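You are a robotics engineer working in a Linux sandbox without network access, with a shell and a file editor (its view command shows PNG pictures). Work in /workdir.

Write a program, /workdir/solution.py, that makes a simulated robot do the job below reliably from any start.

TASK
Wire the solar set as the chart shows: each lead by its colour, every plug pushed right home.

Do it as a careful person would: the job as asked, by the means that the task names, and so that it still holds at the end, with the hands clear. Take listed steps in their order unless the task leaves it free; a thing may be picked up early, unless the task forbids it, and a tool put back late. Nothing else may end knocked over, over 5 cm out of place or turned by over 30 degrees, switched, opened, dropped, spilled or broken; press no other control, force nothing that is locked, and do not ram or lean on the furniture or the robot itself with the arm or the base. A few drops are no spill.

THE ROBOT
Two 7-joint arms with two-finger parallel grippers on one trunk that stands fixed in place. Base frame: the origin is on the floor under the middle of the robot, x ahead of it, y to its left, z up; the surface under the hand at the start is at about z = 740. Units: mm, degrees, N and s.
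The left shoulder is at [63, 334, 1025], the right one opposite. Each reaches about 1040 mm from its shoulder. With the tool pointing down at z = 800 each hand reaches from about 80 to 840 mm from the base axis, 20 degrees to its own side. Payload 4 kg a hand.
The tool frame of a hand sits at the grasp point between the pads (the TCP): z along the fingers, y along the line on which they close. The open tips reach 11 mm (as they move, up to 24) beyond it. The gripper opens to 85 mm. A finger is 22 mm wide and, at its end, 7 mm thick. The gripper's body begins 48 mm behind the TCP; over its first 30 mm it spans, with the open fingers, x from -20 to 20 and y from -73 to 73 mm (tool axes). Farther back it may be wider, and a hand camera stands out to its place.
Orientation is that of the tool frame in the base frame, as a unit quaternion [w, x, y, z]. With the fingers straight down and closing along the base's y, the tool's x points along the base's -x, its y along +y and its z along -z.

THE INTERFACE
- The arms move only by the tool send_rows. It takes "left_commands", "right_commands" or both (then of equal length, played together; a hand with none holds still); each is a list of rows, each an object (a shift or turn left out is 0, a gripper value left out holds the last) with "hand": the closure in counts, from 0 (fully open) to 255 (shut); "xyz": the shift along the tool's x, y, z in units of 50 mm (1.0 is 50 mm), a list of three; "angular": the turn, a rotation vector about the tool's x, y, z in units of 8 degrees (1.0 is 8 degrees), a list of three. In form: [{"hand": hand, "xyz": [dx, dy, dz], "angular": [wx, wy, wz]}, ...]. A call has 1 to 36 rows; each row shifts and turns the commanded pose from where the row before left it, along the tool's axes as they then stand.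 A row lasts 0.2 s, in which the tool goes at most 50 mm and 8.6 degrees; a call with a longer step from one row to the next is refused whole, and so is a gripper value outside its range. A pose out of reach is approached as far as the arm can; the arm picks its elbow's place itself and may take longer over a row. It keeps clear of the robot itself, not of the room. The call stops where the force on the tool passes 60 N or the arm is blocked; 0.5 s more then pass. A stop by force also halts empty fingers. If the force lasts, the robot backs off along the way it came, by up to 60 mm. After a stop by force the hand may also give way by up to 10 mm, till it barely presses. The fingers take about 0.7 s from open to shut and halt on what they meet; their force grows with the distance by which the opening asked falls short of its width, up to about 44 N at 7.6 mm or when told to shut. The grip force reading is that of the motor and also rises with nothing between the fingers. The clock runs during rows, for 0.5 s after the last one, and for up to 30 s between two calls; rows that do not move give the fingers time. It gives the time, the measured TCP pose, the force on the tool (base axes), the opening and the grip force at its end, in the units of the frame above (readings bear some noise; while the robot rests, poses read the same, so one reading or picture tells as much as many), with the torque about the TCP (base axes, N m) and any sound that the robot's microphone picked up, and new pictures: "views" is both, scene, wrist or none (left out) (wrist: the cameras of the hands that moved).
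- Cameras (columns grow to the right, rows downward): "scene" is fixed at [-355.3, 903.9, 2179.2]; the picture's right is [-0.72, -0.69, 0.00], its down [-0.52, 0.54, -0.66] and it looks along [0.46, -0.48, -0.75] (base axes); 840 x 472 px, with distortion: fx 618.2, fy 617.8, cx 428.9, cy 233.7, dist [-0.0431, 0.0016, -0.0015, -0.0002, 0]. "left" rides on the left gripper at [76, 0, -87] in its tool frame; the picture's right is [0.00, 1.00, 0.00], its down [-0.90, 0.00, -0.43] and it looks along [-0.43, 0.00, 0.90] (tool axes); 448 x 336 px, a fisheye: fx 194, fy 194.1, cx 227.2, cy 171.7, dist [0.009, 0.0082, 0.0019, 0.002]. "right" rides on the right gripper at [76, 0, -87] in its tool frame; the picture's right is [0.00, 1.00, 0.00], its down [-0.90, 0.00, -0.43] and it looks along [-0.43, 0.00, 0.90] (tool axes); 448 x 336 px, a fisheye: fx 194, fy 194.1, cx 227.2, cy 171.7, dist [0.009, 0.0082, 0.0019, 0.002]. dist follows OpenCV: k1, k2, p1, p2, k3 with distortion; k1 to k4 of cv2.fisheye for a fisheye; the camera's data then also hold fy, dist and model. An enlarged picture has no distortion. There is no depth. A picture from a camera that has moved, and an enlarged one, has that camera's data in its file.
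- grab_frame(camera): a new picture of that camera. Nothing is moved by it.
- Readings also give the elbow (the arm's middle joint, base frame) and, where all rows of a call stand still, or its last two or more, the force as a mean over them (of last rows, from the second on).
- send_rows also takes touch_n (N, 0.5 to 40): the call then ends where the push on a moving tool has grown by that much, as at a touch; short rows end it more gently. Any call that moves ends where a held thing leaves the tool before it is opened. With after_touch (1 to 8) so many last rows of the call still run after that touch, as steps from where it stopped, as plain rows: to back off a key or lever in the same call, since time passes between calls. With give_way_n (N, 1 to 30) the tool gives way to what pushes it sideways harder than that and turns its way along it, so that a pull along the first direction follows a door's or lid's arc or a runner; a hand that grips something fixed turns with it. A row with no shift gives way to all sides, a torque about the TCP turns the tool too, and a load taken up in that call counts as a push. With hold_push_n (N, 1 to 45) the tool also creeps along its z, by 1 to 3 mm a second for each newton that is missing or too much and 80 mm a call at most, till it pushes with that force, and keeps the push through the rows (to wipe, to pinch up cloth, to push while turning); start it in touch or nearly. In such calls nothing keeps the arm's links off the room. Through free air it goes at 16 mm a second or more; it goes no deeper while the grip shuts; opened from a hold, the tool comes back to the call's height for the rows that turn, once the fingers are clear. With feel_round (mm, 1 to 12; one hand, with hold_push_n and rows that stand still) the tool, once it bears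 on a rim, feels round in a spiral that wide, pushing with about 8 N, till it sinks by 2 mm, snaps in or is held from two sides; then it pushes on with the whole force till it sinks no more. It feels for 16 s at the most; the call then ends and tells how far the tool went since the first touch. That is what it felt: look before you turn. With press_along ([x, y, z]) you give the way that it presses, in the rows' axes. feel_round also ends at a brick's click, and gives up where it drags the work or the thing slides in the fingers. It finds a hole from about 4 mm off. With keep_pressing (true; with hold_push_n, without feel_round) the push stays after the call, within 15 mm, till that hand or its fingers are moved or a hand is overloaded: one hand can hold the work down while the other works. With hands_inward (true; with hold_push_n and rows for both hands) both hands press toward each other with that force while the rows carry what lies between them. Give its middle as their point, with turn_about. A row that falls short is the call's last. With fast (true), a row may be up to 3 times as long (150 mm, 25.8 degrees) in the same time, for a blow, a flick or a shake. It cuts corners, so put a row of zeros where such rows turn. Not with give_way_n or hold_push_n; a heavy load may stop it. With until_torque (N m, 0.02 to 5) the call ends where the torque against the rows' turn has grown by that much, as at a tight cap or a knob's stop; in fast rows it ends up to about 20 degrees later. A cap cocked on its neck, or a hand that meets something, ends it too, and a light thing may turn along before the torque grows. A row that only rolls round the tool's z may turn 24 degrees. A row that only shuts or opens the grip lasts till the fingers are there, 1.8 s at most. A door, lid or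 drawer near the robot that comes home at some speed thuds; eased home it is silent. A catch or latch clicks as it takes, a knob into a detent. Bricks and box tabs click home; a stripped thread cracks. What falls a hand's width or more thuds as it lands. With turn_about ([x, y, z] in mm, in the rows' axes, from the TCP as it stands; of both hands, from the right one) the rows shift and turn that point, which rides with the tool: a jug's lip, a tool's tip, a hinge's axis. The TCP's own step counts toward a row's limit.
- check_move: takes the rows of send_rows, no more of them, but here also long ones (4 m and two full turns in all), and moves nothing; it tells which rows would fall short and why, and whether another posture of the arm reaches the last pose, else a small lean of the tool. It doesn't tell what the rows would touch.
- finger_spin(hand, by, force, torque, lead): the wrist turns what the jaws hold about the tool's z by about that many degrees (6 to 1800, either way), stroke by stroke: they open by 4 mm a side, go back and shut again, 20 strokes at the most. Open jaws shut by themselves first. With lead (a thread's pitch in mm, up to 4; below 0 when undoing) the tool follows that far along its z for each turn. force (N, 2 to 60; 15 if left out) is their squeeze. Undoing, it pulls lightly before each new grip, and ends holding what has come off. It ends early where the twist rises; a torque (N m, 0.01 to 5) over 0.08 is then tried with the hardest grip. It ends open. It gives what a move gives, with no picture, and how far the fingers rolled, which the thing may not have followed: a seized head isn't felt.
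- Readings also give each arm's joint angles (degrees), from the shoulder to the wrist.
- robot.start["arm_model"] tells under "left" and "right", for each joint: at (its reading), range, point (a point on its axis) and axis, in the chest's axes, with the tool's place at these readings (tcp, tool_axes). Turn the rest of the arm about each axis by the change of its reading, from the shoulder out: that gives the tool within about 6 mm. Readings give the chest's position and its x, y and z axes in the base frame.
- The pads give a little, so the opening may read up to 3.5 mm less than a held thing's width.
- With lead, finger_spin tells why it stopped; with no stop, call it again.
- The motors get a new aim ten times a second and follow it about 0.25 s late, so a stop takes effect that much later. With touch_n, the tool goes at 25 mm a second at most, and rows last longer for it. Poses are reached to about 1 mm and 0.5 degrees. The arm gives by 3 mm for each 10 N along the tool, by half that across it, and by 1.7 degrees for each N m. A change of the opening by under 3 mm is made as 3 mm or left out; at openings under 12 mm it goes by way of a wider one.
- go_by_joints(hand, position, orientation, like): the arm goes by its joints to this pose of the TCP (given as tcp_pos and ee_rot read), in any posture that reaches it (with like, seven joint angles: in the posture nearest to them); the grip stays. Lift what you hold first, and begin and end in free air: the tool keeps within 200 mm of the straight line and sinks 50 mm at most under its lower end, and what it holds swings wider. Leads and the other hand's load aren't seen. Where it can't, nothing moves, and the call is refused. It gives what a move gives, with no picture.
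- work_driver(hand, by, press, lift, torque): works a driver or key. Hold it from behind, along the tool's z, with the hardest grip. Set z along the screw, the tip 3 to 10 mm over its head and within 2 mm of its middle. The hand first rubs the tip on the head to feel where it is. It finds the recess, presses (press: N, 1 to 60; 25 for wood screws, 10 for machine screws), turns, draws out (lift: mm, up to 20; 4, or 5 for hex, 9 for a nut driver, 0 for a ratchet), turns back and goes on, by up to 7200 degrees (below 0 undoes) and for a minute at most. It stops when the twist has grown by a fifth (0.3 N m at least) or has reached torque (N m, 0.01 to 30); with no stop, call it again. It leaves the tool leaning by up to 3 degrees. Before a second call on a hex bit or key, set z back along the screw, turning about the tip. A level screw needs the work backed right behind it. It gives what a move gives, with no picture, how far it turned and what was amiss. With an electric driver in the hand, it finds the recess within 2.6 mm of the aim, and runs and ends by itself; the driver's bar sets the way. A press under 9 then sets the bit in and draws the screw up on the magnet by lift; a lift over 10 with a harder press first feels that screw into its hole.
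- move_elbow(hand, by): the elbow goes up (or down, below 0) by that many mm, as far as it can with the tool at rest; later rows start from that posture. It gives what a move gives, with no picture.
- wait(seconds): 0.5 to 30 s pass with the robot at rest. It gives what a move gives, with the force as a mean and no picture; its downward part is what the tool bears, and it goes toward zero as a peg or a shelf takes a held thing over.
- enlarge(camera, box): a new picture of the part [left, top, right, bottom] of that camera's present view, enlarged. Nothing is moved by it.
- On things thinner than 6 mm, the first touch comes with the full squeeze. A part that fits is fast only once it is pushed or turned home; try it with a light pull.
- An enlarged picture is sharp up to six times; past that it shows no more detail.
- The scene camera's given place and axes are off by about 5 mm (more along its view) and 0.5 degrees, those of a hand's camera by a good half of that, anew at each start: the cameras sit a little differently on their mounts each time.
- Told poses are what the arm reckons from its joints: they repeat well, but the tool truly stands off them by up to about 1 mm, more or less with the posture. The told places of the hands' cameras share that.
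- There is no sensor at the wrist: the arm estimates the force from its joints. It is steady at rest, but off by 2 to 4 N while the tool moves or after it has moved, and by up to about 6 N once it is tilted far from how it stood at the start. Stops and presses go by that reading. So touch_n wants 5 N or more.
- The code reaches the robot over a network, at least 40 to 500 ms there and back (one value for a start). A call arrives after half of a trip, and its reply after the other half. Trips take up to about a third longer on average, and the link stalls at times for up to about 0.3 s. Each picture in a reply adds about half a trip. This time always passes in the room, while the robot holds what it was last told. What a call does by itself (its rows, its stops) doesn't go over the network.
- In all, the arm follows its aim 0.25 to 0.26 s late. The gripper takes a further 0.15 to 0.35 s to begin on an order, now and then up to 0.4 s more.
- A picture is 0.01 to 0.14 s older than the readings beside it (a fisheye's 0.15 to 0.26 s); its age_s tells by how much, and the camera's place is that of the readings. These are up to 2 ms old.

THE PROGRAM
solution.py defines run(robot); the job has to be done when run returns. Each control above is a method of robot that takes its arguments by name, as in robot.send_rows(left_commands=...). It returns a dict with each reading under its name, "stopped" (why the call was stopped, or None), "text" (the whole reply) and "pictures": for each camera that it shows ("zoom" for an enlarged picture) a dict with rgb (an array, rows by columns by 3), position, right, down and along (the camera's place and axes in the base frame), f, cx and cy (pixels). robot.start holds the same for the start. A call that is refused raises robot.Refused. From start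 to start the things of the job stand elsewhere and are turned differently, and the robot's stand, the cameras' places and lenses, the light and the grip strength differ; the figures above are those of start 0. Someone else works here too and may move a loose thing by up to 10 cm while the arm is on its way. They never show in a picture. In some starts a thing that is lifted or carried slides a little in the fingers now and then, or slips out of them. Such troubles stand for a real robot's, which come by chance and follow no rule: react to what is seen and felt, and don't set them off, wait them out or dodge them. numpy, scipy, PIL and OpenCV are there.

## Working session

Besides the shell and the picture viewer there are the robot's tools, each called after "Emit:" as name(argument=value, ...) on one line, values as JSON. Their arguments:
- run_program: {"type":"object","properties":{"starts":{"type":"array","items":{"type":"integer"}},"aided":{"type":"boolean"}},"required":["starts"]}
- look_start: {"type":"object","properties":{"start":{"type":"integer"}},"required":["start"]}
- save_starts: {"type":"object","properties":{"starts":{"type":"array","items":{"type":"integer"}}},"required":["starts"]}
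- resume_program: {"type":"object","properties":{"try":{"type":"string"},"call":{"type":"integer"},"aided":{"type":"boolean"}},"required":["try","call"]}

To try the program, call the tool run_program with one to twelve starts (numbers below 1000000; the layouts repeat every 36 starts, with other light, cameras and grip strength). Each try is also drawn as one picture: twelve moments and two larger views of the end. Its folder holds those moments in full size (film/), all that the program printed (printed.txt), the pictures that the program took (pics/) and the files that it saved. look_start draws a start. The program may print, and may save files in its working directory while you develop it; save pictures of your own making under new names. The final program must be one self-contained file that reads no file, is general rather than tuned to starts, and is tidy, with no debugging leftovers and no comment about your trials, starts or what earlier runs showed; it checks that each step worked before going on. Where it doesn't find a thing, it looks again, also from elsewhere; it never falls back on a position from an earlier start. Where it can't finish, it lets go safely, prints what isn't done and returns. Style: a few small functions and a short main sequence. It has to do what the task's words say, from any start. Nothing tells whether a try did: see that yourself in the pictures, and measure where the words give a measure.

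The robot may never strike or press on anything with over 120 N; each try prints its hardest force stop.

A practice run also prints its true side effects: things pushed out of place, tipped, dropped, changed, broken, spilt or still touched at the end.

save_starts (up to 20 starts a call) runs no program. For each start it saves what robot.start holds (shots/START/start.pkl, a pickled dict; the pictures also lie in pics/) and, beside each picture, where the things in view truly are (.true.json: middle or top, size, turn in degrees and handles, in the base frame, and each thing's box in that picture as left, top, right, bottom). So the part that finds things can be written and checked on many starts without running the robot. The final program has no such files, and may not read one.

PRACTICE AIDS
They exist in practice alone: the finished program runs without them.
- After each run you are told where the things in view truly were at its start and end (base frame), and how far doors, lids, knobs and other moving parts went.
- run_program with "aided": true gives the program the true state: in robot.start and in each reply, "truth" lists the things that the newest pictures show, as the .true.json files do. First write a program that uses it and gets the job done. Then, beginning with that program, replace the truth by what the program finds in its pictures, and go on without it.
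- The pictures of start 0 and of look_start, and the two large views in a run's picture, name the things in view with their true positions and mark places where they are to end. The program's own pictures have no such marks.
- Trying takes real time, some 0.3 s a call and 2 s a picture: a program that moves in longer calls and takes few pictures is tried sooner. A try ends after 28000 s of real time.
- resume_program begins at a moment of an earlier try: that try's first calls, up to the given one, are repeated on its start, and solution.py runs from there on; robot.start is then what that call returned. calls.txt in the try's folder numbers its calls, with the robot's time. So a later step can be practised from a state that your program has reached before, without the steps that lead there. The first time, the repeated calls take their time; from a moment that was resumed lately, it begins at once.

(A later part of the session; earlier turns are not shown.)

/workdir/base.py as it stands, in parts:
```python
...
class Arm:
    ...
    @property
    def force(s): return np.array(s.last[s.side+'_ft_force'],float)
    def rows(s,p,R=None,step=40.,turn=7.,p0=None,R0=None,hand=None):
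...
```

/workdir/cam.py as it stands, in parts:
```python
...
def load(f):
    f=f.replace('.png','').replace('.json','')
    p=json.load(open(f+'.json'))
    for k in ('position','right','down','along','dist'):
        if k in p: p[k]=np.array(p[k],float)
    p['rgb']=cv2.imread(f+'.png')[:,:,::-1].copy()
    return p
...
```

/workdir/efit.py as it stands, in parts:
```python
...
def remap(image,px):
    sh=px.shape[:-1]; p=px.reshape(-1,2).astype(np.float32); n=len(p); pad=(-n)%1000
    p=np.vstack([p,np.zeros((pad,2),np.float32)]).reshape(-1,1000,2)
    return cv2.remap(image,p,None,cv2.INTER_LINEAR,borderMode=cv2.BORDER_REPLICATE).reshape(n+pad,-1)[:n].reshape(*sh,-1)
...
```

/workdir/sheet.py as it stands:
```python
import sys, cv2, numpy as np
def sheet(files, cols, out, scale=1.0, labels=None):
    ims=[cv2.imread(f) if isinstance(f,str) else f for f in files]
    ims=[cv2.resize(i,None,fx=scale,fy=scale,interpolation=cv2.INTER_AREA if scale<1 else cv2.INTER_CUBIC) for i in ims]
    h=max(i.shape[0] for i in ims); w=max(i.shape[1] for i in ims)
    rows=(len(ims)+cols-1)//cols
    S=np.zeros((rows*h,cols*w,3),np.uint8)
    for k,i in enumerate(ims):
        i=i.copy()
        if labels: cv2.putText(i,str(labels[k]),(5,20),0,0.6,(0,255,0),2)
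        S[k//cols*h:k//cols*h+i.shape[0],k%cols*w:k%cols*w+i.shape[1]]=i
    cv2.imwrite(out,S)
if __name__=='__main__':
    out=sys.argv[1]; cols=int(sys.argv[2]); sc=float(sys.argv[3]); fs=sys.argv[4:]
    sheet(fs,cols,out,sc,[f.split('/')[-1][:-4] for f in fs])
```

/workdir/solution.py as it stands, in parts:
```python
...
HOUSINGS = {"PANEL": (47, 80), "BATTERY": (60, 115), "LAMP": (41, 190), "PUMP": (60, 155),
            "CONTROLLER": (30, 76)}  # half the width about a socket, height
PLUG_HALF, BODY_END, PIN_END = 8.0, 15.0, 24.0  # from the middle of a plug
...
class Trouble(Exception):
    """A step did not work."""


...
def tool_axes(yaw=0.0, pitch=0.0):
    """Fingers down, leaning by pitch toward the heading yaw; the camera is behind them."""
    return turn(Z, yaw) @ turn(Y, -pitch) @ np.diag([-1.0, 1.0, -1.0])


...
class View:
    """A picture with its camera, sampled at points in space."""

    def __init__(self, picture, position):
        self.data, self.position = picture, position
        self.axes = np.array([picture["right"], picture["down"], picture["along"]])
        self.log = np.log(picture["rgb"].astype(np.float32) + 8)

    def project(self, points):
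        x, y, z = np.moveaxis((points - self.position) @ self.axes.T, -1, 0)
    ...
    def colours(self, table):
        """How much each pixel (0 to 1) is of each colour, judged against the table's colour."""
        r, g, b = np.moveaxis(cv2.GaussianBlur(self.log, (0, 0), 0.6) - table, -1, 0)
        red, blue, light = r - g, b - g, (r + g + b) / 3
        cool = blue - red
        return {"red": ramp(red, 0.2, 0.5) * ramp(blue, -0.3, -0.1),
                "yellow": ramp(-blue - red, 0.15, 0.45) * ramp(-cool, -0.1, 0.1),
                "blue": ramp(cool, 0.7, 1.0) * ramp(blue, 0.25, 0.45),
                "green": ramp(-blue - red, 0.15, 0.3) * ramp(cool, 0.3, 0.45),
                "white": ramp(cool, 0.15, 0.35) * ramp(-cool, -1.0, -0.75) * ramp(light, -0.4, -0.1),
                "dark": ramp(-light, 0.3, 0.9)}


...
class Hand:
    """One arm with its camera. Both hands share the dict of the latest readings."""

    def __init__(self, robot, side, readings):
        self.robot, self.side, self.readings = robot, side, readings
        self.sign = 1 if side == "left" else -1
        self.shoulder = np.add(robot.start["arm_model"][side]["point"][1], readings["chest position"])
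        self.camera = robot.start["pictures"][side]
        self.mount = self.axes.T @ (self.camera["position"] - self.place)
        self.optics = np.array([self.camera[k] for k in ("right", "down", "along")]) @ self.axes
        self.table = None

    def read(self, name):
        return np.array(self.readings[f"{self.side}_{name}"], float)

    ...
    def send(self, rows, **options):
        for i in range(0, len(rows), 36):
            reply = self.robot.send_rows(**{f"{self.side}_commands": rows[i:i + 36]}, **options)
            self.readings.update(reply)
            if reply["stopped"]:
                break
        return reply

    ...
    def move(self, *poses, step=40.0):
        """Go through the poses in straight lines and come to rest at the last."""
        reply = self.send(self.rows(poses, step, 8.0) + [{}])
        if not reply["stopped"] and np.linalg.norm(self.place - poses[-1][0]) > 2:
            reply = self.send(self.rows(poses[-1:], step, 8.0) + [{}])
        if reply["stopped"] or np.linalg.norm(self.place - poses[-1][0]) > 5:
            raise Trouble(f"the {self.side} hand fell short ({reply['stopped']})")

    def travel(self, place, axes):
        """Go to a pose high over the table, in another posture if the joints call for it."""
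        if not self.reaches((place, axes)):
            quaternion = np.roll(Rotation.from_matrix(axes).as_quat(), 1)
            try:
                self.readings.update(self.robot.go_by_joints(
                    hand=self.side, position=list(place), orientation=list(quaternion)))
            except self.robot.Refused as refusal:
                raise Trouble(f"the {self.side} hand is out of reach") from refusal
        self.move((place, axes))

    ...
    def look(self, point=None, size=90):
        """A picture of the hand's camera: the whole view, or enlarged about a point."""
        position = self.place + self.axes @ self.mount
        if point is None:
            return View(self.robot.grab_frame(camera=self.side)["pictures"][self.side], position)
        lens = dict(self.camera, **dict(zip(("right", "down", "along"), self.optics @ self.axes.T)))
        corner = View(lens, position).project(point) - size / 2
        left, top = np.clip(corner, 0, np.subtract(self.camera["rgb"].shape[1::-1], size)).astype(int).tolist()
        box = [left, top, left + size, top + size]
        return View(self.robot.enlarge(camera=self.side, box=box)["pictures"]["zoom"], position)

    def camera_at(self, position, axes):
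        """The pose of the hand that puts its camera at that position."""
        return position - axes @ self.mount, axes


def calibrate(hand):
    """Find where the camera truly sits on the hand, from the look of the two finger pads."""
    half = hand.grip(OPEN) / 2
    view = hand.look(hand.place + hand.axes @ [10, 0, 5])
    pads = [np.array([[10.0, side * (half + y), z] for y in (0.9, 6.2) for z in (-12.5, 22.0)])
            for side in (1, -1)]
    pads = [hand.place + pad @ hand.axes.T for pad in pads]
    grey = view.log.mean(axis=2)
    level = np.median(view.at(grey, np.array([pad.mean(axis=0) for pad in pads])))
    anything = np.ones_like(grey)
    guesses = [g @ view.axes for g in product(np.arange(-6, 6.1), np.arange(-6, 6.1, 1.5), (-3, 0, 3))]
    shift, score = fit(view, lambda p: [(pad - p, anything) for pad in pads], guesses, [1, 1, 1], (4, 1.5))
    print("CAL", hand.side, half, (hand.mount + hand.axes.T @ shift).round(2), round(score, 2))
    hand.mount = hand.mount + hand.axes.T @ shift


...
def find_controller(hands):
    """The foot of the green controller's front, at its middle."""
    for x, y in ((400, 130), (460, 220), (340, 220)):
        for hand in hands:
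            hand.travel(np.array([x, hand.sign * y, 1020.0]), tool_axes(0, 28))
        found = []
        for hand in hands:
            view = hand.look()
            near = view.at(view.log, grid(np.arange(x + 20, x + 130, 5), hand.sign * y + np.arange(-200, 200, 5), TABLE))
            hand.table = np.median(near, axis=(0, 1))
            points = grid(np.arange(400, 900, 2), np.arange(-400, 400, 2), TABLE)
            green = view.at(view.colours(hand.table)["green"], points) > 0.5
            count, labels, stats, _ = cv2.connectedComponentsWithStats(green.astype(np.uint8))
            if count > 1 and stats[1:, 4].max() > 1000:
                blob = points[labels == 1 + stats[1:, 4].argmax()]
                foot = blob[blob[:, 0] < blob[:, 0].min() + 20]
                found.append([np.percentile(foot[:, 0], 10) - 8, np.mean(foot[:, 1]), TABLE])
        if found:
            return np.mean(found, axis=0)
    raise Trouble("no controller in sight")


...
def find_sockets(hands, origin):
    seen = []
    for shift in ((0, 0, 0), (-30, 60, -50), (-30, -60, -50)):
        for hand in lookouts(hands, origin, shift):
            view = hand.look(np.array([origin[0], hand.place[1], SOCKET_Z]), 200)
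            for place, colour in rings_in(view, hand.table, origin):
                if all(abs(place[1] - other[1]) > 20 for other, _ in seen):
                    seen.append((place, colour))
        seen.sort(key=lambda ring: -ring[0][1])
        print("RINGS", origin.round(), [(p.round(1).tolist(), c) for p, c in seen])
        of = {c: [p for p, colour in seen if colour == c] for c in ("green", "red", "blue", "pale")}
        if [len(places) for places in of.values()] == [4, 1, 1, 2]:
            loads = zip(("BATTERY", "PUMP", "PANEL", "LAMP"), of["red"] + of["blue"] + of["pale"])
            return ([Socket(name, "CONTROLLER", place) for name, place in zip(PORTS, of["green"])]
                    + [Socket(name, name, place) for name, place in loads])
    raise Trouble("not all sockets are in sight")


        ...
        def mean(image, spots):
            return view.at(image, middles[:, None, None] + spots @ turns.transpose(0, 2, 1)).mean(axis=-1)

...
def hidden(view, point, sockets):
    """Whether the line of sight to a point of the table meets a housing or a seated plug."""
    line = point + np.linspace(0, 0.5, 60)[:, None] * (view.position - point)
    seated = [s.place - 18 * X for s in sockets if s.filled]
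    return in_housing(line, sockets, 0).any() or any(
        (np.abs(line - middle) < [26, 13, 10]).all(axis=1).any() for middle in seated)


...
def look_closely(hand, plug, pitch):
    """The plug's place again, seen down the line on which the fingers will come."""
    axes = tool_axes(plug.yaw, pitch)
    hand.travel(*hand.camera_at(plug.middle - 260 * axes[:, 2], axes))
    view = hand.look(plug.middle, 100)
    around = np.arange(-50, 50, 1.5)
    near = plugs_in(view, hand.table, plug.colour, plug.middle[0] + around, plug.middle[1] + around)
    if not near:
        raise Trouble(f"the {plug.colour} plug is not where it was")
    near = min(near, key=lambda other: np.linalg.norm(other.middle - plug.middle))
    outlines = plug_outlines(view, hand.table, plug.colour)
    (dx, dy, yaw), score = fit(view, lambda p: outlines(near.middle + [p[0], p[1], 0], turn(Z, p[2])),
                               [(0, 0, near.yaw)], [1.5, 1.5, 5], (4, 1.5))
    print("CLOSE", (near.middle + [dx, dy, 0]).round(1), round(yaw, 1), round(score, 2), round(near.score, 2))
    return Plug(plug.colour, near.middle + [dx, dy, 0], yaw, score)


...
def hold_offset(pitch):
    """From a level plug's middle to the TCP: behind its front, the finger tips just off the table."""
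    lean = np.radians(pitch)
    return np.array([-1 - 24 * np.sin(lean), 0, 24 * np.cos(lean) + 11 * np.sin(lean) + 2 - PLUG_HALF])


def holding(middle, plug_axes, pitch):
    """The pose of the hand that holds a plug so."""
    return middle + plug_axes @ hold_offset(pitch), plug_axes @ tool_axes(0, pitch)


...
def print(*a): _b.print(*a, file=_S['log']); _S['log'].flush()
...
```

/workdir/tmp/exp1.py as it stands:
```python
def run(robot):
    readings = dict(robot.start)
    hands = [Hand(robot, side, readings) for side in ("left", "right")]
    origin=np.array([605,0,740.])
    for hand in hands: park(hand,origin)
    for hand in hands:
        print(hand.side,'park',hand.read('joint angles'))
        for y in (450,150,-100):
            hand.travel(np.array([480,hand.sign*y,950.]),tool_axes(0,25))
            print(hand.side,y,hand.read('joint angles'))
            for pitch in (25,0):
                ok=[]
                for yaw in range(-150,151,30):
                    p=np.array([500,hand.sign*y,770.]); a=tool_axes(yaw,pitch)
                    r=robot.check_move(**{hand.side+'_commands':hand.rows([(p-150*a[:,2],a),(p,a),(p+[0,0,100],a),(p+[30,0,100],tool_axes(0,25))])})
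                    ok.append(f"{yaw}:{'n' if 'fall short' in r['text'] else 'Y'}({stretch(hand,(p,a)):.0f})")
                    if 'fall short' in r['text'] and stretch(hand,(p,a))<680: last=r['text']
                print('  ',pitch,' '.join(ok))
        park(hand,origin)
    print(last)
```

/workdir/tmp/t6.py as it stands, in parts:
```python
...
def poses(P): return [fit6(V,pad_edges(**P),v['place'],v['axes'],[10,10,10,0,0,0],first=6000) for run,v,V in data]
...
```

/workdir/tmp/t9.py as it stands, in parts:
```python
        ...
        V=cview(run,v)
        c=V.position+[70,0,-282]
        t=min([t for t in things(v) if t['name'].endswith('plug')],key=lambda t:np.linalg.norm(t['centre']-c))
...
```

View /workdir/tmp/a.png

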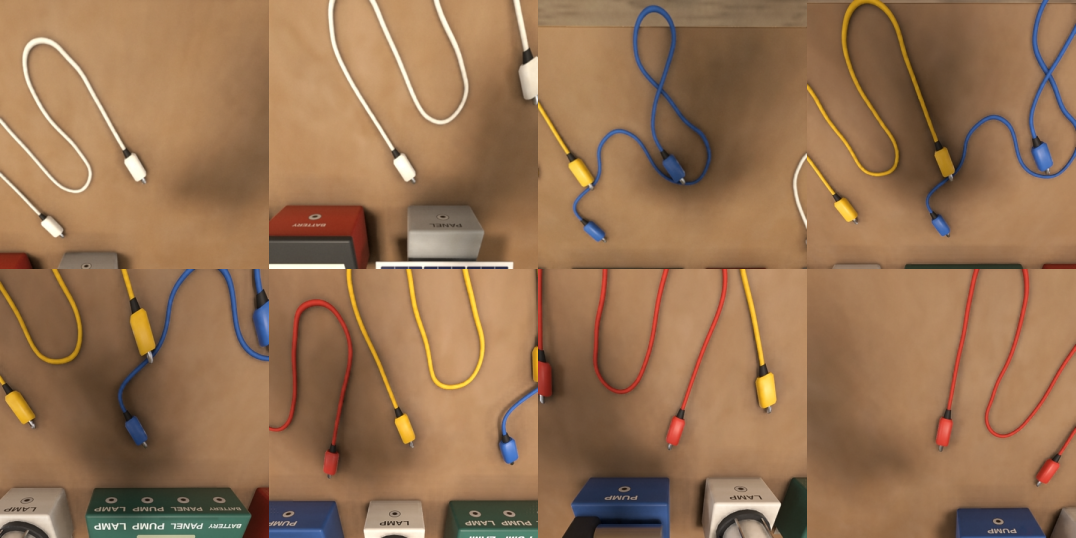

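```bash
cd /workdir && cp core.py tmp/core_v1.py && cat > core.py <<'E'
"""Wire the solar set: eight plugs into eight sockets, all found with the hand cameras."""
from dataclasses import dataclass, field
from functools import cached_property
from itertools import product

import cv2
import numpy as np
from scipy.ndimage import maximum_filter
from scipy.spatial.transform import Rotation

# ---- What the chart and the labels say ----
CHART = {"PUMP": "blue", "PANEL": "yellow", "LAMP": "white", "BATTERY": "red"}  # in working order
PORTS = ("BATTERY", "PANEL", "PUMP", "LAMP")  # on the controller, from left to right

# ---- Sizes (mm) ----
TABLE = 740.0
SOCKET_Z = TABLE + 40
HOUSINGS = {"PANEL": [(0, 47, 80), (30, 102, 250)], "BATTERY": [(0, 60, 115)], "LAMP": [(0, 41, 190)],
            "PUMP": [(0, 60, 155)], "CONTROLLER": [(0, 30, 76)]}  # about a socket: front, half width, height
PLUG_HALF, BODY_END, PIN_END = 8.0, 15.0, 24.0  # from the middle of a plug
FINGER_TIP = 24.0  # beyond the TCP
OPEN, NARROW, SHUT = 170, 200, 255  # gripper counts: 28, 18 and 0 mm
PITCH = 25.0  # the fingers lean forward, which keeps the hand clear of the housings
ELBOW_OUT = [-60, 35, -85, 105, 40, 70, 150]  # a posture that leaves the wrist room to turn
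X, Y, Z = np.eye(3)


class Trouble(Exception):
    """A step did not work."""


@dataclass
class Plug:
    colour: str
    middle: np.ndarray
    yaw: float
    score: float


@dataclass
class Socket:
    name: str
    housing: str
    place: np.ndarray
    filled: bool = False

    @property
    def colour(self):
        return CHART[self.name]


@dataclass
class Bench:
    origin: np.ndarray  # the foot of the controller's front, at its middle
    sockets: list
    views: list = field(default_factory=list)  # of the latest survey

    @property
    def empty(self):
        return [socket for socket in self.sockets if not socket.filled]


# ---- Geometry ----

def turn(axis, degrees):
    return Rotation.from_rotvec(np.radians(degrees) * axis).as_matrix()


def tool_axes(yaw=0.0, pitch=0.0):
    """Fingers down, leaning by pitch toward the heading yaw; the camera is behind them."""
    return turn(Z, yaw) @ turn(Y, -pitch) @ np.diag([-1.0, 1.0, -1.0])


def grid(xs, ys, z):
    x, y = np.meshgrid(xs, ys, indexing="ij")
    return np.stack([x, y, np.full(x.shape, z)], axis=-1)


def arc(x, radius, start, end, n, power=1.0):
    """Points round the x axis, at angles from straight up; a power under 1 squares them off."""
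    angles = np.radians(np.linspace(start, end, n))
    points = np.stack([0 * angles, np.sin(angles), np.cos(angles)], axis=1)
    return x * X + radius * np.sign(points) * np.abs(points) ** power


def circle(radius, n):
    return arc(0, radius, 0, 360, n + 1)[:-1]


def segments(*curves):
    return np.concatenate([np.stack([curve[:-1], curve[1:]], axis=1) for curve in curves])


def pad_edges():
    """The two finger pads at the opening OPEN, in the tool frame."""
    line, curves = np.linspace, []
    for side in (1, -1):
        curves += [line([x, side * y, -12.3], [x, side * y, 19.4], 7)
                   for x, y in ((11, 14.2), (11, 15.75), (11, 20.8), (-11, 14.2))]
        curves += [line([11, side * 15.75, z], [11, side * 20.8, z], 6) for z in (-13.3, 20.4)]
        curves += [line([11, side * 14.2, 20.4], [-11, side * 14.2, 20.4], 4)]
    return segments(*curves)


def plug_edges():
    """What shows of a plug from behind and above; x runs toward its pin."""
    line = np.linspace
    curves = [arc(-14.7, 4.3, -95, 95, 13), arc(-23.6, 2.05, -80, 80, 6),
              arc(-14.7, 5.95, -120, 120, 15, 0.5), arc(12.6, 7.85, -55, 55, 15, 0.5)]
    for side in (1, -1):
        curves += [line([-15.7, side * 4.2, 0], [-22.6, side * 3.25, 0], 4),
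                   line([-7.8, side * 7.85, 1.6], [12.6, side * 7.85, 1.6], 6),
                   arc(-12, 7.85, side * 80, side * 135, 6, 0.5)]
    return segments(*curves)


def ring_edges():
    return segments(arc(0, 8.0, 0, 360, 25), arc(0, 3.2, 0, 360, 17))


def in_housing(points, sockets, margin=0.0):
    """Whether any of the points lies within a housing."""
    for socket in sockets:
        x, y, _ = (points - socket.place).T
        for front, half, height in HOUSINGS[socket.housing]:
            if np.any((x > front - margin) & (abs(y) < half + margin) & (points[:, 2] < TABLE + height)):
                return True
    return False


# ---- Pictures ----

def ramp(value, low, high):
    return np.clip((value - low) / (high - low), 0, 1)


def sample(image, pixels):
    flat = pixels.reshape(-1, 2).astype(np.float32)
    padded = np.pad(flat, ((0, -len(flat) % 1000), (0, 0))).reshape(-1, 1000, 2)
    values = cv2.remap(image, padded, None, cv2.INTER_LINEAR)
    return values.reshape(-1, *image.shape[2:])[:len(flat)].reshape(pixels.shape[:-1] + image.shape[2:])


def peaks(image, size, least):
    return [tuple(p) for p in np.argwhere((image == maximum_filter(image, size)) & (image > least))]


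class View:
    """A picture with its camera, sampled at points in space."""

    def __init__(self, picture, position, table=None):
        self.data, self.position, self.table = picture, position, table
        self.axes = np.array([picture["right"], picture["down"], picture["along"]])
        self.log = np.log(picture["rgb"].astype(np.float32) + 8)

    def project(self, points):
        x, y, z = np.moveaxis((points - self.position) @ self.axes.T, -1, 0)
        if self.data.get("model") == "fisheye":
            radius = np.hypot(x, y) + 1e-9
            angle = np.arctan2(radius, z)
            scale = angle * np.polyval([*self.data["dist"][::-1], 1], angle ** 2) / radius
        else:
            scale = 1 / np.maximum(z, 1e-3)
        f = self.data["f"]
        return np.stack([self.data["cx"] + f * x * scale,
                         self.data["cy"] + self.data.get("fy", f) * y * scale], axis=-1)

    def at(self, image, points):
        return sample(image, self.project(points))

    def shows(self, colour, points):
        return self.at(self.colours[colour], points)

    @cached_property
    def colours(self):
        """How much each pixel (0 to 1) is of each colour, judged against the table's colour."""
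        r, g, b = np.moveaxis(cv2.GaussianBlur(self.log, (0, 0), 0.6) - self.table, -1, 0)
        red, blue, light = r - g, b - g, (r + g + b) / 3
        cool = blue - red
        return {"red": ramp(red, 0.2, 0.5) * ramp(blue, -0.3, -0.1),
                "yellow": ramp(-blue - red, 0.15, 0.45) * ramp(-cool, -0.1, 0.1),
                "blue": ramp(cool, 0.7, 1.0) * ramp(blue, 0.25, 0.45),
                "green": ramp(-blue - red, 0.15, 0.3) * ramp(cool, 0.3, 0.45),
                "white": ramp(cool, 0.15, 0.35) * ramp(-cool, -1.0, -0.75) * ramp(light, -0.4, -0.1),
                "dark": ramp(-light, 0.3, 0.9),
                "any": ramp(np.hypot(red, blue), 0.17, 0.27)}

    def match(self, edges, gap):
        """How well (0 to 1) each set of edges lies on steps of colour."""
        a, b = np.moveaxis(self.project(edges), -2, 0)
        across = (b - a)[..., ::-1] * [1, -1]
        across *= gap / (np.linalg.norm(across, axis=-1, keepdims=True) + 1e-6)
        image = cv2.GaussianBlur(self.log, (0, 0), gap / 1.5)
        step = np.linalg.norm(sample(image, (a + b) / 2 + across) - sample(image, (a + b) / 2 - across), axis=-1)
        return np.mean(step / (step + 0.4), axis=-1)

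    def fit(self, edges, middle, axes, shifts, turns=(0, 0, 0), frame=None):
        """The middle and the axes at which a shape matches best, and how well it does.

        The search spans the shifts along the rows of frame (by default right, down and along
        the line of sight) and the turns about the shape's own axes.
        """
        if frame is None:
            sight = (middle - self.position) / np.linalg.norm(middle - self.position)
            down = np.cross(sight, self.axes[0])
            down /= np.linalg.norm(down)
            frame = np.array([np.cross(down, sight), down, sight])
        rng, spans = np.random.default_rng(0), np.array([*shifts, *turns], float)
        tries = rng.uniform(-1, 1, (8000, 6)) * spans
        for gap, spread in zip((5, 3, 2, 1.3, 1, 1), (0.12, 0.08, 0.05, 0.03, 0.015, 0)):
            middles = middle + tries[:, :3] @ frame
            turned = axes @ Rotation.from_rotvec(tries[:, 3:], degrees=True).as_matrix()
            score = self.match(middles[:, None, None] + edges @ turned.transpose(0, 2, 1)[:, None], gap)
            order = np.argsort(-score)[:20]
            a, b, c = tries[order[rng.integers(20, size=(3, 800))]]
            noise = spread * spans * rng.normal(size=(800, 6))
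            mixed = a + (0.6 * (b - c) + noise) * rng.uniform(size=(800, 1))
            tries = np.clip(np.vstack([tries[order], mixed]), -spans, spans)
        return middles[order[0]], turned[order[0]], score[order[0]]


# ---- The hands ----

class Hand:
    """One arm with its camera. Both hands share the dict of the latest readings."""

    def __init__(self, robot, side, readings):
        self.robot, self.side, self.readings = robot, side, readings
        self.sign = 1 if side == "left" else -1
        self.shoulder = np.add(robot.start["arm_model"][side]["point"][1], readings["chest position"])
        self.camera = robot.start["pictures"][side]
        self.mount = self.axes.T @ (self.camera["position"] - self.place)
        self.optics = np.array([self.camera[k] for k in ("right", "down", "along")]) @ self.axes
        self.table = None  # the table's colour to this camera

    def read(self, name):
        return np.array(self.readings[f"{self.side}_{name}"], float)

    @property
    def place(self):
        return self.read("tcp_pos")

    @property
    def axes(self):
        return Rotation.from_quat(np.roll(self.read("ee_rot"), -1)).as_matrix()

    def rows(self, poses, step=np.inf, swing=np.inf):
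        place, axes, rows = self.place, self.axes, []
        for goal, goal_axes in poses:
            spin = Rotation.from_matrix(axes.T @ goal_axes).as_rotvec(degrees=True)
            n = 1 + int(max(np.linalg.norm(goal - place) / step, np.linalg.norm(spin) / swing))
            for i in range(n):
                now = axes @ turn(spin, i / n)
                rows.append({"xyz": list(now.T @ (goal - place) / n / 50), "angular": list(spin / n / 8)})
            place, axes = goal, goal_axes
        return rows

    def send(self, rows, **options):
        for i in range(0, len(rows), 36):
            reply = self.robot.send_rows(**{f"{self.side}_commands": rows[i:i + 36]}, **options)
            self.readings.update(reply)
            if reply["stopped"]:
                break
        return reply

    def reaches(self, *poses):
        """Whether the hand can go through the poses without stretching the arm out."""
        wrists = [place - 310 * axes[:, 2] for place, axes in poses]
        if max(np.linalg.norm(wrist - self.shoulder) for wrist in wrists) > 705:
            return False
        return "fall short" not in self.robot.check_move(**{f"{self.side}_commands": self.rows(poses)})["text"]

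    def move(self, *poses, step=40.0, **options):
        """Go through the poses in straight lines and come to rest at the last."""
        reply = self.send(self.rows(poses, step, 8.0) + [{}], **options)
        if not reply["stopped"] and np.linalg.norm(self.place - poses[-1][0]) > 3:
            reply = self.send(self.rows(poses[-1:], step, 8.0) + [{}], **options)
        if reply["stopped"] or np.linalg.norm(self.place - poses[-1][0]) > 6:
            raise Trouble(f"the {self.side} hand did not get there ({reply['stopped']})")

    def shift(self, by):
        """Shift the arm's aim slowly, whatever holds the hand back."""
        n = 1 + int(np.linalg.norm(by) / 3)
        return self.send([{"xyz": list(self.axes.T @ by / n / 50)}] * n + [{}, {}])

    def go_by_joints(self, place, axes):
        quaternion = np.roll(Rotation.from_matrix(axes).as_quat(), 1)
        try:
            self.readings.update(self.robot.go_by_joints(
                hand=self.side, position=list(place), orientation=list(quaternion), like=ELBOW_OUT))
        except self.robot.Refused as refusal:
            raise Trouble(f"the {self.side} hand has no way there") from refusal

    def travel(self, place, axes):
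        """Go to a pose high over the table, in another posture if the joints call for it."""
        if not self.reaches((place, axes)):
            self.go_by_joints(place, axes)
        self.move((place, axes))

    def grip(self, counts):
        self.send([{"hand": counts}, {}])
        return float(self.read("opening"))

    def look(self, point=None, size=90):
        """A picture of the hand's camera: the whole view, or enlarged about a point."""
        position = self.place + self.axes @ self.mount
        if point is None:
            return View(self.robot.grab_frame(camera=self.side)["pictures"][self.side], position, self.table)
        lens = dict(self.camera, **dict(zip(("right", "down", "along"), self.optics @ self.axes.T)))
        corner = View(lens, position).project(point) - size / 2
        left, top = np.clip(corner, 0, np.subtract(self.camera["rgb"].shape[1::-1], size)).astype(int).tolist()
        reply = self.robot.enlarge(camera=self.side, box=[left, top, left + size, top + size])
        return View(reply["pictures"]["zoom"], position, self.table)

    def camera_at(self, position, pitch):
        """The pose of the hand that puts its camera at that position."""
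        axes = tool_axes(0, pitch)
        return position - axes @ self.mount, axes


def calibrate(hand):
    """Find where the camera truly sits on the hand, from the look of the two finger pads."""
    hand.grip(OPEN)
    view = hand.look(hand.place + hand.axes @ [10, 0, 5])
    seen, _, score = view.fit(pad_edges(), hand.place, hand.axes, (12, 12, 12))
    hand.mount = hand.mount - hand.axes.T @ (seen - hand.place)
    note("CAL", hand.side, hand.mount, round(score, 2))


def park(hand, origin):
    hand.go_by_joints(origin + [-200, hand.sign * 450, 280], tool_axes(0, 15))


def lookouts(hands, origin, attempt):
    """Bring the cameras to four places along the table in turn; each attempt has its own."""
    shift = ((0, 0, 0), (-30, 60, -30), (-30, -60, -30))[attempt % 3]
    for hand in hands:
        for side in (375, 125):
            hand.travel(*hand.camera_at(origin + [-170, hand.sign * side, 290] + shift, 7))
            yield hand
        park(hand, origin)


# ---- Finding the sockets ----

def find_controller(hands):
    """The foot of the green controller's front, at its middle."""
    for x, y in ((400, 130), (460, 220), (340, 220)):
        for hand in hands:
            hand.travel(np.array([x, hand.sign * y, 1020.0]), tool_axes(0, 28))
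        found = []
        for hand in hands:
            view = hand.look()
            near = grid(np.arange(x + 20, x + 130, 5), hand.sign * y + np.arange(-200, 200, 5), TABLE)
            view.table = hand.table = np.median(view.at(view.log, near), axis=(0, 1))
            points = grid(np.arange(400, 900, 2), np.arange(-400, 400, 2), TABLE)
            green = view.shows("green", points) > 0.5
            count, labels, stats, _ = cv2.connectedComponentsWithStats(green.astype(np.uint8))
            if count > 1 and stats[1:, 4].max() > 1000:
                blob = points[labels == 1 + stats[1:, 4].argmax()]
                foot = blob[blob[:, 0] < blob[:, 0].min() + 20]
                found.append([np.percentile(foot[:, 0], 10) - 8, np.mean(foot[:, 1]), TABLE])
        if found:
            return np.mean(found, axis=0)
    raise Trouble("no controller in sight")


def rings_in(view, origin):
    """Empty sockets in a picture, each as (place, colour of its housing): a pale ring round a hole."""
    points = grid(origin[0] + np.arange(-25, 25.0), view.position[1] + np.arange(-170, 170, 0.5), SOCKET_Z)
    grey = view.log.mean(axis=2)
    hole = np.mean([view.at(grey, points + d) for d in circle(1, 3)], axis=0)
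    ring = np.array([view.at(grey, points + d) for d in circle(4.9, 10)])
    score = (ring.mean(axis=0) - 1.5 * ring.std(axis=0) - hole) * (hole > 1)
    for peak in peaks(score, (51, 61), 0.9):
        around = {c: view.shows(c, points[peak] + circle(12, 12)).mean() for c in ("red", "blue", "green")}
        colour = max(around, key=around.get)
        yield points[peak], colour if around[colour] > 0.4 else "pale"


def look_for_rings(hands, origin, attempt):
    for hand in lookouts(hands, origin, attempt):
        yield from rings_in(hand.look(np.array([origin[0], hand.place[1], SOCKET_Z]), 200), origin)


def find_bench(hands):
    """The row of housings with its eight sockets."""
    origin, seen = find_controller(hands), []
    for hand in hands:
        park(hand, origin)
    for attempt in range(3):
        for place, colour in look_for_rings(hands, origin, attempt):
            if all(abs(place[1] - other[1]) > 20 for other, _ in seen):
                seen.append((place, colour))
        seen.sort(key=lambda ring: -ring[0][1])
        note("RINGS", origin.round(), [(*p[:2].round(1).tolist(), c) for p, c in seen])
        of = {c: [p for p, colour in seen if colour == c] for c in ("green", "red", "blue", "pale")}
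        if [len(places) for places in of.values()] == [4, 1, 1, 2]:
            origin[0] = np.median([place[0] for place, _ in seen])
            labels = [(name, "CONTROLLER") for name in PORTS]
            labels += [(name, name) for name in ("BATTERY", "PUMP", "PANEL", "LAMP")]
            return Bench(origin, [Socket(*label, np.array([origin[0], *place[1:]]))
                                  for label, place in zip(labels, sum(of.values(), []))])
    raise Trouble("not all sockets are in sight")


# ---- Finding the plugs ----

def plugs_in(view, colour, xs, ys):
    """Plugs of a colour that lie on that part of the table."""
    points, pitch = grid(xs, ys, TABLE + PLUG_HALF + 2), xs[1] - xs[0]
    filled = cv2.GaussianBlur(view.shows(colour, points), (0, 0), 5 / pitch)
    body = grid([-11, -5, 0, 5, 11], [-5, 0, 5], 2).reshape(-1, 3)
    beside = np.array([[x, y, 0] for x in (-12, 0, 12) for y in (-16, 16)] + [[27, y, 0] for y in (-5, 5)])
    sleeve, cable = np.array([[-19, 0, 1], [-22, 0, 1]]), np.array([[-28, 0, 0], [-32, 0, -1]])
    yaws = np.arange(-180, 180, 5.0)
    turns = np.array([turn(Z, yaw).T for yaw in yaws])
    for peak in peaks(filled, int(20 / pitch), 0.55):
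        middles = points[peak] + grid(np.arange(-7.5, 8, 1.5), np.arange(-7.5, 8, 1.5), -2).reshape(-1, 3)

        def share(what, spots):
            return view.shows(what, middles[:, None, None] + spots @ turns).mean(axis=-1)

        score = (share(colour, body) - share(colour, beside)
                 + 0.3 * (share("dark", sleeve) - share(colour, sleeve) + share(colour, cable)))
        if score.max() > 0.75:
            weights = np.maximum(score - score.max() + 0.06, 0)
            heading = weights.sum(axis=0) @ np.exp(1j * np.radians(yaws))
            yield Plug(colour, weights.sum(axis=1) @ middles / weights.sum(), np.angle(heading, True), score.max())


def hidden(view, point, sockets):
    """Whether the line of sight to a point of the table meets a housing or a seated plug."""
    line = point + np.linspace(0, 0.5, 60)[:, None] * (view.position - point)
    seated = [socket.place - 18 * X for socket in sockets if socket.filled]
    return in_housing(line, sockets) or any((abs(line - m) < [26, 13, 10]).all(axis=1).any() for m in seated)


def find_plugs(hands, bench, attempt):
    """The loose plugs that are still to be put in."""
    bench.views = [hand.look() for hand in lookouts(hands, bench.origin, attempt)]
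    wanted, found, plugs = [socket.colour for socket in bench.empty], [], []
    for view, colour in product(bench.views, set(wanted)):
        xs, ys = bench.origin[0] + np.arange(-320, 130, 2), view.position[1] + np.arange(-300, 300, 2)
        for plug in plugs_in(view, colour, xs, ys):
            if not hidden(view, plug.middle, bench.sockets):
                plug.score -= abs(plug.middle[1] - view.position[1]) / 1500
                found.append(plug)
    for plug in sorted(found, key=lambda plug: -plug.score):
        if plug.colour in wanted and all(np.linalg.norm(plug.middle - p.middle) > 14 for p in plugs):
            wanted.remove(plug.colour)
            plugs.append(plug)
    return plugs


def look_closely(hand, plug):
    """The plug again, from straight above, and the picture of it."""
    hand.travel(*hand.camera_at(plug.middle + [-70, 0, 282], 15))
    view, around = hand.look(plug.middle, 170), np.arange(-40, 40, 1.5)
    near = list(plugs_in(view, plug.colour, plug.middle[0] + around, plug.middle[1] + around))
    if not near:
        raise Trouble(f"the {plug.colour} plug is not where it was")
    return max(near, key=lambda p: p.score - np.linalg.norm(p.middle - plug.middle) / 50), view


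def crowding(view, point, yaw, along, across):
    """How much (0 to 1) of the strips on both sides of a point is taken up by things."""
    strips = grid(np.arange(*along), np.concatenate([np.arange(*across), -np.arange(*across)]), 0)
    return view.shows("any", point + strips @ turn(Z, yaw).T).mean()


def follow_cable(view, plug):
    """Points of a plug's own cable, each with the heading that leads back to the plug."""
    point, yaw = plug.middle + turn(Z, plug.yaw) @ [-PIN_END, 0, -2], plug.yaw
    own, ahead = cv2.GaussianBlur(view.colours[plug.colour], (0, 0), 1.5), np.arange(2, 17.0)
    for _ in range(22):
        yaws = yaw + np.arange(-30, 31, 3)
        backs = np.array([turn(Z, option) @ -X for option in yaws])
        score = view.at(own, point + ahead[:, None, None] * backs).mean(axis=0) - abs(yaws - yaw) / 300
        if score.max() < 0.3:
            return
        point, yaw = point + 5 * backs[score.argmax()], yaws[score.argmax()]
        yield point, yaw


def clear_spot(hand, bench, socket):
    """A bare place on the table, from which a plug can be taken to the socket."""
    toward = np.clip(socket.place[1], -100, 100)

    def cost(spot):
        view = min(bench.views, key=lambda view: abs(view.position[1] - spot[1]))
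        busy = crowding(view, spot, 0, (-40, 32, 2), (1, 34, 2)) + crowding(view, spot, 0, (-90, -40, 2), (1, 16, 2)) / 4
        return busy + np.hypot(spot[0] - bench.origin[0] + 130, spot[1] - toward) / 8000

    spots = grid(bench.origin[0] + np.arange(-230, -70, 10), toward + np.arange(-250, 251, 10), TABLE + PLUG_HALF)
    return min((spot for spot in spots.reshape(-1, 3)
                if hand.sign * spot[1] > -150 and np.sign(toward) * spot[1] > -150), key=cost)


# ---- Picking up and setting down ----

def hold_offset():
    """From a level plug's middle to the TCP: behind its front, the finger tips just off the table."""
    lean = np.radians(PITCH)
    return np.array([-1 - FINGER_TIP * np.sin(lean), 0, FINGER_TIP * np.cos(lean) + 11 * np.sin(lean) + 1 - PLUG_HALF])


def holding(middle, plug_axes):
    """The pose of the hand that holds a plug so."""
    return middle + plug_axes @ hold_offset(), plug_axes @ tool_axes(0, PITCH)


def raised(pose, height):
    return pose[0] + height * Z, pose[1]


def has_room(pose, sockets):
    """Whether the fingers, the gripper's body and the camera keep off the housings."""
    outline = [(x, y, z) for xs, ys, zs in (((-11, 11), (-22, 0, 22), (20, -10)), ((-20, 20), (-55, 0, 55), (-48,)),
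                                            ((-40, 0, 40, 100), (-45, 0, 45), (-78, -120)))
               for x, y, z in product(xs, ys, zs)]
    return not in_housing(pose[0] + outline @ pose[1].T, sockets, 4)


def lower(hand, pose):
    """Come straight down to a pose at the table, or as far as the hand gets."""
    reply = hand.send(hand.rows([pose], 4, 8.0) + [{}], touch_n=10)
    if reply["stopped"]:
        hand.shift(2 * Z)
    note("   lower", hand.place - pose[0], reply["stopped"])
    return hand.place[2] - pose[0][2]


def pick(hand, pose, counts, widths):
    """Close the fingers at a pose; what they hold has to be of the expected width."""
    hand.grip(counts)
    hand.move(raised(pose, 100), raised(pose, 50))
    if lower(hand, pose) > 8:
        raise Trouble("something lies under the fingers")
    width = hand.grip(SHUT)
    note("   width", width)
    if not widths[0] < width < widths[1]:
        raise Trouble(f"the fingers closed to {width:.0f} mm")


def pull_out(hand, view, plug, bench):
    """Take a lead where the fingers have room, and draw its plug out from among the cables."""
    holds = [(plug.middle + turn(Z, plug.yaw) @ [s, 0, 0], plug.yaw, OPEN) for s in (0, -7)]
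    holds += [(point, yaw, NARROW) for point, yaw in follow_cable(view, plug)][2:]

    def cost(hold):
        point, yaw, counts = hold
        across = (12.5, 23) if counts == OPEN else (6.5, 18)
        return crowding(view, point, yaw, (-16, 17), across) + np.linalg.norm(point - plug.middle) / 3000

    for (point, yaw, counts), flip in product(sorted(holds, key=cost)[:6], (0, 180)):
        pose = np.array([*point[:2], TABLE + FINGER_TIP + 0.5]), tool_axes(yaw + flip)
        way = np.linalg.norm(point - plug.middle) + 40
        drawn = raised((pose[0] - turn(Z, yaw) @ X * way, pose[1]), 30)
        if has_room(pose, bench.sockets) and has_room(drawn, bench.sockets) and hand.reaches(raised(pose, 100), pose, drawn):
            note("   pull", point, round(yaw), flip, counts, round(cost((point, yaw, counts)), 3))
            pick(hand, pose, counts, (13, 22) if counts == OPEN else (0.8, 10))
            hand.move(drawn, raised(drawn, 60), step=20, touch_n=15)
            return pose
    raise Trouble(f"the {hand.side} hand finds no hold on the {plug.colour} lead")


def set_down(hand, plug, grasp, spot):
    """Lay the plug that was taken up at the pose grasp on a spot, pointing ahead if the wrist allows."""
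    for yaw in (0, plug.yaw / 2, plug.yaw):
        swing = turn(Z, yaw - plug.yaw)
        pose = spot + swing @ (grasp[0] - plug.middle), swing @ grasp[1]
        ahead = pose[0] + turn(Z, yaw) @ [20, 0, 90], pose[1]
        if hand.reaches(ahead, pose):
            note("   set down", spot, round(yaw))
            hand.move(ahead, step=20, touch_n=15)
            lower(hand, raised(pose, 1))
            return
    raise Trouble(f"the {hand.side} hand can't lay the {plug.colour} plug down")


def let_go(hand, bench):
    """Open the fingers, at the table if they hold something loose, and withdraw the hand."""
    if hand.read("grip_force") > 10 and hand.read("opening") > 0.8:
        lower(hand, (np.array([*hand.place[:2], TABLE + 30]), hand.axes))
    hand.grip(OPEN)
    up = hand.place - 60 * hand.axes[:, 2]
    hand.move((up, hand.axes), (np.array([min(up[0], bench.origin[0] - 150), up[1], TABLE + 260]), hand.axes))
    park(hand, bench.origin)


# ---- Plugging in ----

def way_to(socket, plug, level):
    """The poses by which a plug goes from where it lies to the front of a socket."""
    lying, lane = turn(Z, plug.yaw), socket.place[0] - 130
    return [holding(plug.middle + lying @ [-25, 0, 12], lying),
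            holding(np.array([min(plug.middle[0] - 25, lane), plug.middle[1], TABLE + 90]), lying),
            holding(socket.place + [-130, 0, 50], level),
            holding(socket.place + [-85, 0, 20], level),
            holding(socket.place + [-48, 0, -3], level)]


def level_for(hand, plug, socket, bench):
    """The plug's axes at the socket, rolled about the round pin if the reach needs it; or None."""
    grasp = holding(plug.middle, turn(Z, plug.yaw))
    if has_room(grasp, bench.sockets) and min(hand.sign * plug.middle[1], hand.sign * socket.place[1]) > -280:
        for roll in (0, 15, 30):
            level = turn(X, -hand.sign * roll)
            if hand.reaches(raised(grasp, 100), grasp, *way_to(socket, plug, level), holding(socket.place, level)):
                return level
    return None


def aim(hand, socket, level):
    """The pose of the hand at which the pin's tip meets the socket, from a picture of both."""
    view = hand.look(hand.place + hand.axes @ [0, 0, 18], 120)
    usual = hand.axes @ tool_axes(0, PITCH).T
    expected = hand.place - usual @ hold_offset()
    middle, axes, score = view.fit(plug_edges(), expected, usual, (2, 12, 16), (8, 45, 5))
    ring, _, ring_score = view.fit(ring_edges(), socket.place, np.eye(3), (0, 6, 3), frame=np.eye(3))
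    tilt = np.degrees(np.arcsin(axes[:, 0] @ usual[:, 2]))
    note("   held", usual.T @ (middle - expected), round(tilt, 1), round(score, 2), "ring", ring, round(ring_score, 2))
    if score < 0.45 or not -10 < tilt < 18:
        raise Trouble(f"the {socket.colour} plug sits askew in the fingers")
    if ring_score > 0.55:
        socket.place[1] = ring[1]
    carry = level @ turn(Y, tilt) @ usual.T
    tip = middle + PIN_END * usual @ turn(Y, -tilt) @ X
    return socket.place + carry @ (hand.place - tip), carry @ hand.axes


def push_home(hand, touch, firmly):
    """Push straight ahead from the place touch till the plug snaps in; then take the load off."""
    for gap in (6, 4):
        hand.shift(touch - gap * X - hand.place)
    start, rest, sent, snapped = hand.place, hand.read("ft_force"), 0, False
    for advance in [8] + [4] * 10:
        before, reply = hand.place, hand.shift(advance * X)
        sent, push = sent + advance, (rest - hand.read("ft_force"))[0]
        note("      push", round(push, 1), hand.place - touch, "snap" * ("snap" in reply["text"]), reply["stopped"] or "", truth(hand))
        stalled = push > 20 and hand.place[0] - before[0] < 0.4
        was_home, snapped = snapped, snapped or "snap" in reply["text"]
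        if was_home or reply["stopped"] or push > 45 or (stalled and not firmly and not snapped):
            break
    if not reply["stopped"]:
        hand.shift((hand.place[0] - start[0] - sent) * X)
    return snapped


def plug_in(hand, plug, socket, level):
    """Carry the plug in the fingers to its socket and push it home; on a miss, aim a little aside."""
    way = way_to(socket, plug, level)
    hand.move(*way, step=20, touch_n=15)
    for attempt, (side, up) in enumerate(((0, 0), (0, 2), (0, -2), (0, 0), (2, 0), (-2, 0))):
        place, axes = aim(hand, socket, level)
        place = place + level @ [0, side, up]
        hand.move((place - 9 * X, axes), step=8)
        socket.filled = push_home(hand, place, firmly=attempt > 2)
        if socket.filled:
            hand.grip(OPEN)
            return
        hand.move((hand.place - 15 * X, hand.axes), way[-1], step=5)
    raise Trouble(f"the {socket.colour} plug does not go in")


# ---- The job ----

def next_job(plugs, bench):
    """The next plug and its socket: lead by lead, and the end that has farther to go first."""
    for colour in CHART.values():
        ends = [plug for plug in plugs if plug.colour == colour]
        empty = [socket for socket in bench.empty if socket.colour == colour]
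        if ends:
            socket = max(empty, key=lambda s: s.housing != "CONTROLLER")
            return min(ends, key=lambda plug: abs(plug.middle[1] - socket.place[1])), socket
    raise Trouble("no loose plug is in sight")


def choose_hand(hands, plug, socket, bench):
    """The nearer hand that can do the whole move, or else the one nearer to the plug."""
    ranked = sorted(hands, key=lambda hand: -hand.sign * (plug.middle[1] + socket.place[1]))
    able = (hand for hand in ranked if level_for(hand, plug, socket, bench) is not None)
    return next(able, max(hands, key=lambda hand: hand.sign * plug.middle[1]))


def wire(hand, plug, socket, bench, insist):
    """Put a plug into its socket, or else lay it where that can be done."""
    plug, view = look_closely(hand, plug)
    level = level_for(hand, plug, socket, bench)
    crowd = crowding(view, plug.middle, plug.yaw, (-28, 13), (12.5, 23))
    note("   close", plug.middle, round(plug.yaw), round(plug.score, 2), "crowd", round(crowd, 3), "level", level is not None and round(level[2, 1], 2), truth(hand, plug.middle))
    if level is not None and (insist or crowd < 0.02):
        grasp = holding(plug.middle, turn(Z, plug.yaw))
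        pick(hand, grasp, OPEN, (13, 18.5))
        try:
            return plug_in(hand, plug, socket, level)
        except Trouble as trouble:
            note("   TROUBLE", trouble)
            if hand.read("opening") < 13:
                raise
            hand.move(raised((hand.place - 40 * X, hand.axes), 20), step=20)
    else:
        grasp = pull_out(hand, view, plug, bench)
    set_down(hand, plug, grasp, clear_spot(hand, bench, socket))
    hand.grip(OPEN)


def check_sockets(hands, bench):
    """A socket whose hole shows has lost its plug."""
    for place, _ in look_for_rings(hands, bench.origin, 0):
        for socket in bench.sockets:
            if np.linalg.norm(place - socket.place) < 8:
                socket.filled = False


def wire_all(hands, bench):
    setbacks = 0
    while bench.empty and setbacks < 7:
        hand, to_do = None, len(bench.empty)
        try:
            plugs = find_plugs(hands, bench, setbacks)
            note("PLUGS", [(p.colour[0], *p.middle[:2].round().astype(int).tolist(), int(p.yaw), round(float(p.score), 2)) for p in plugs])
            plug, socket = next_job(plugs, bench)
            hand = choose_hand(hands, plug, socket, bench)
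            note("JOB", hand.side, plug.colour, plug.middle, socket.name, socket.housing, hand.readings["t"], "call", hand.robot.n)
            wire(hand, plug, socket, bench, insist=setbacks % 3 == 2)
        except Trouble as trouble:
            note("   TROUBLE", trouble)
        if hand:
            let_go(hand, bench)
        setbacks = 0 if len(bench.empty) < to_do else setbacks + 1
        if not bench.empty:
            check_sockets(hands, bench)


def run(robot):
    readings = dict(robot.start)
    hands = [Hand(robot, side, readings) for side in ("left", "right")]
    for hand in hands:
        calibrate(hand)
    bench = find_bench(hands)
    wire_all(hands, bench)
    for socket in bench.empty:
        print(f"Not done: the {socket.colour} plug is not in {socket.name} ({socket.housing}).")
E
cat > dev.py <<'E'


# ---- dev ----
import pickle as _pk, sys as _sys, traceback as _tb
_S = {}
def note(*a):
    if 'log' in _S: print(*a, file=_S['log']); _S['log'].flush()
def truth(hand, near=None):
    t = _S.get('truth') if near is not None else hand.robot.last.get('truth')
    if not t: return ''
    t = t['things'] if isinstance(t, dict) else t
    ps = [p for p in t if p['name'].endswith('plug')]
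    if not ps: return ''
    p = min(ps, key=lambda p: np.linalg.norm(np.array(p['centre']) - (hand.place if near is None else near)))
    return f"| true {np.array(p['centre'])} yaw {p['yaw'] + 90:.0f} tilt {p['tilt']}"
class _Robot:
    def __init__(self, robot):
        self._r = robot; self.start = robot.start; self.Refused = robot.Refused; self.n = 0; self.last = None
    def __getattr__(self, name):
        f = getattr(self._r, name)
        def call(**k):
            self.n += 1
            r = f(**k); self.last = r
            if r.get('stopped') and name != 'check_move': note('   STOP', self.n, r['stopped'], r.get('left_ft_force'), r.get('right_ft_force'))
            return r
        return call
_look = Hand.look
def _look2(self, *a, **k):
    v = _look(self, *a, **k)
    r = self.robot
    _S['truth'] = r.last.get('truth')
    _S['views'].append(dict(n=r.n, who=_sys._getframe(1).f_code.co_name, side=self.side, position=v.position, place=self.place, axes=self.axes,
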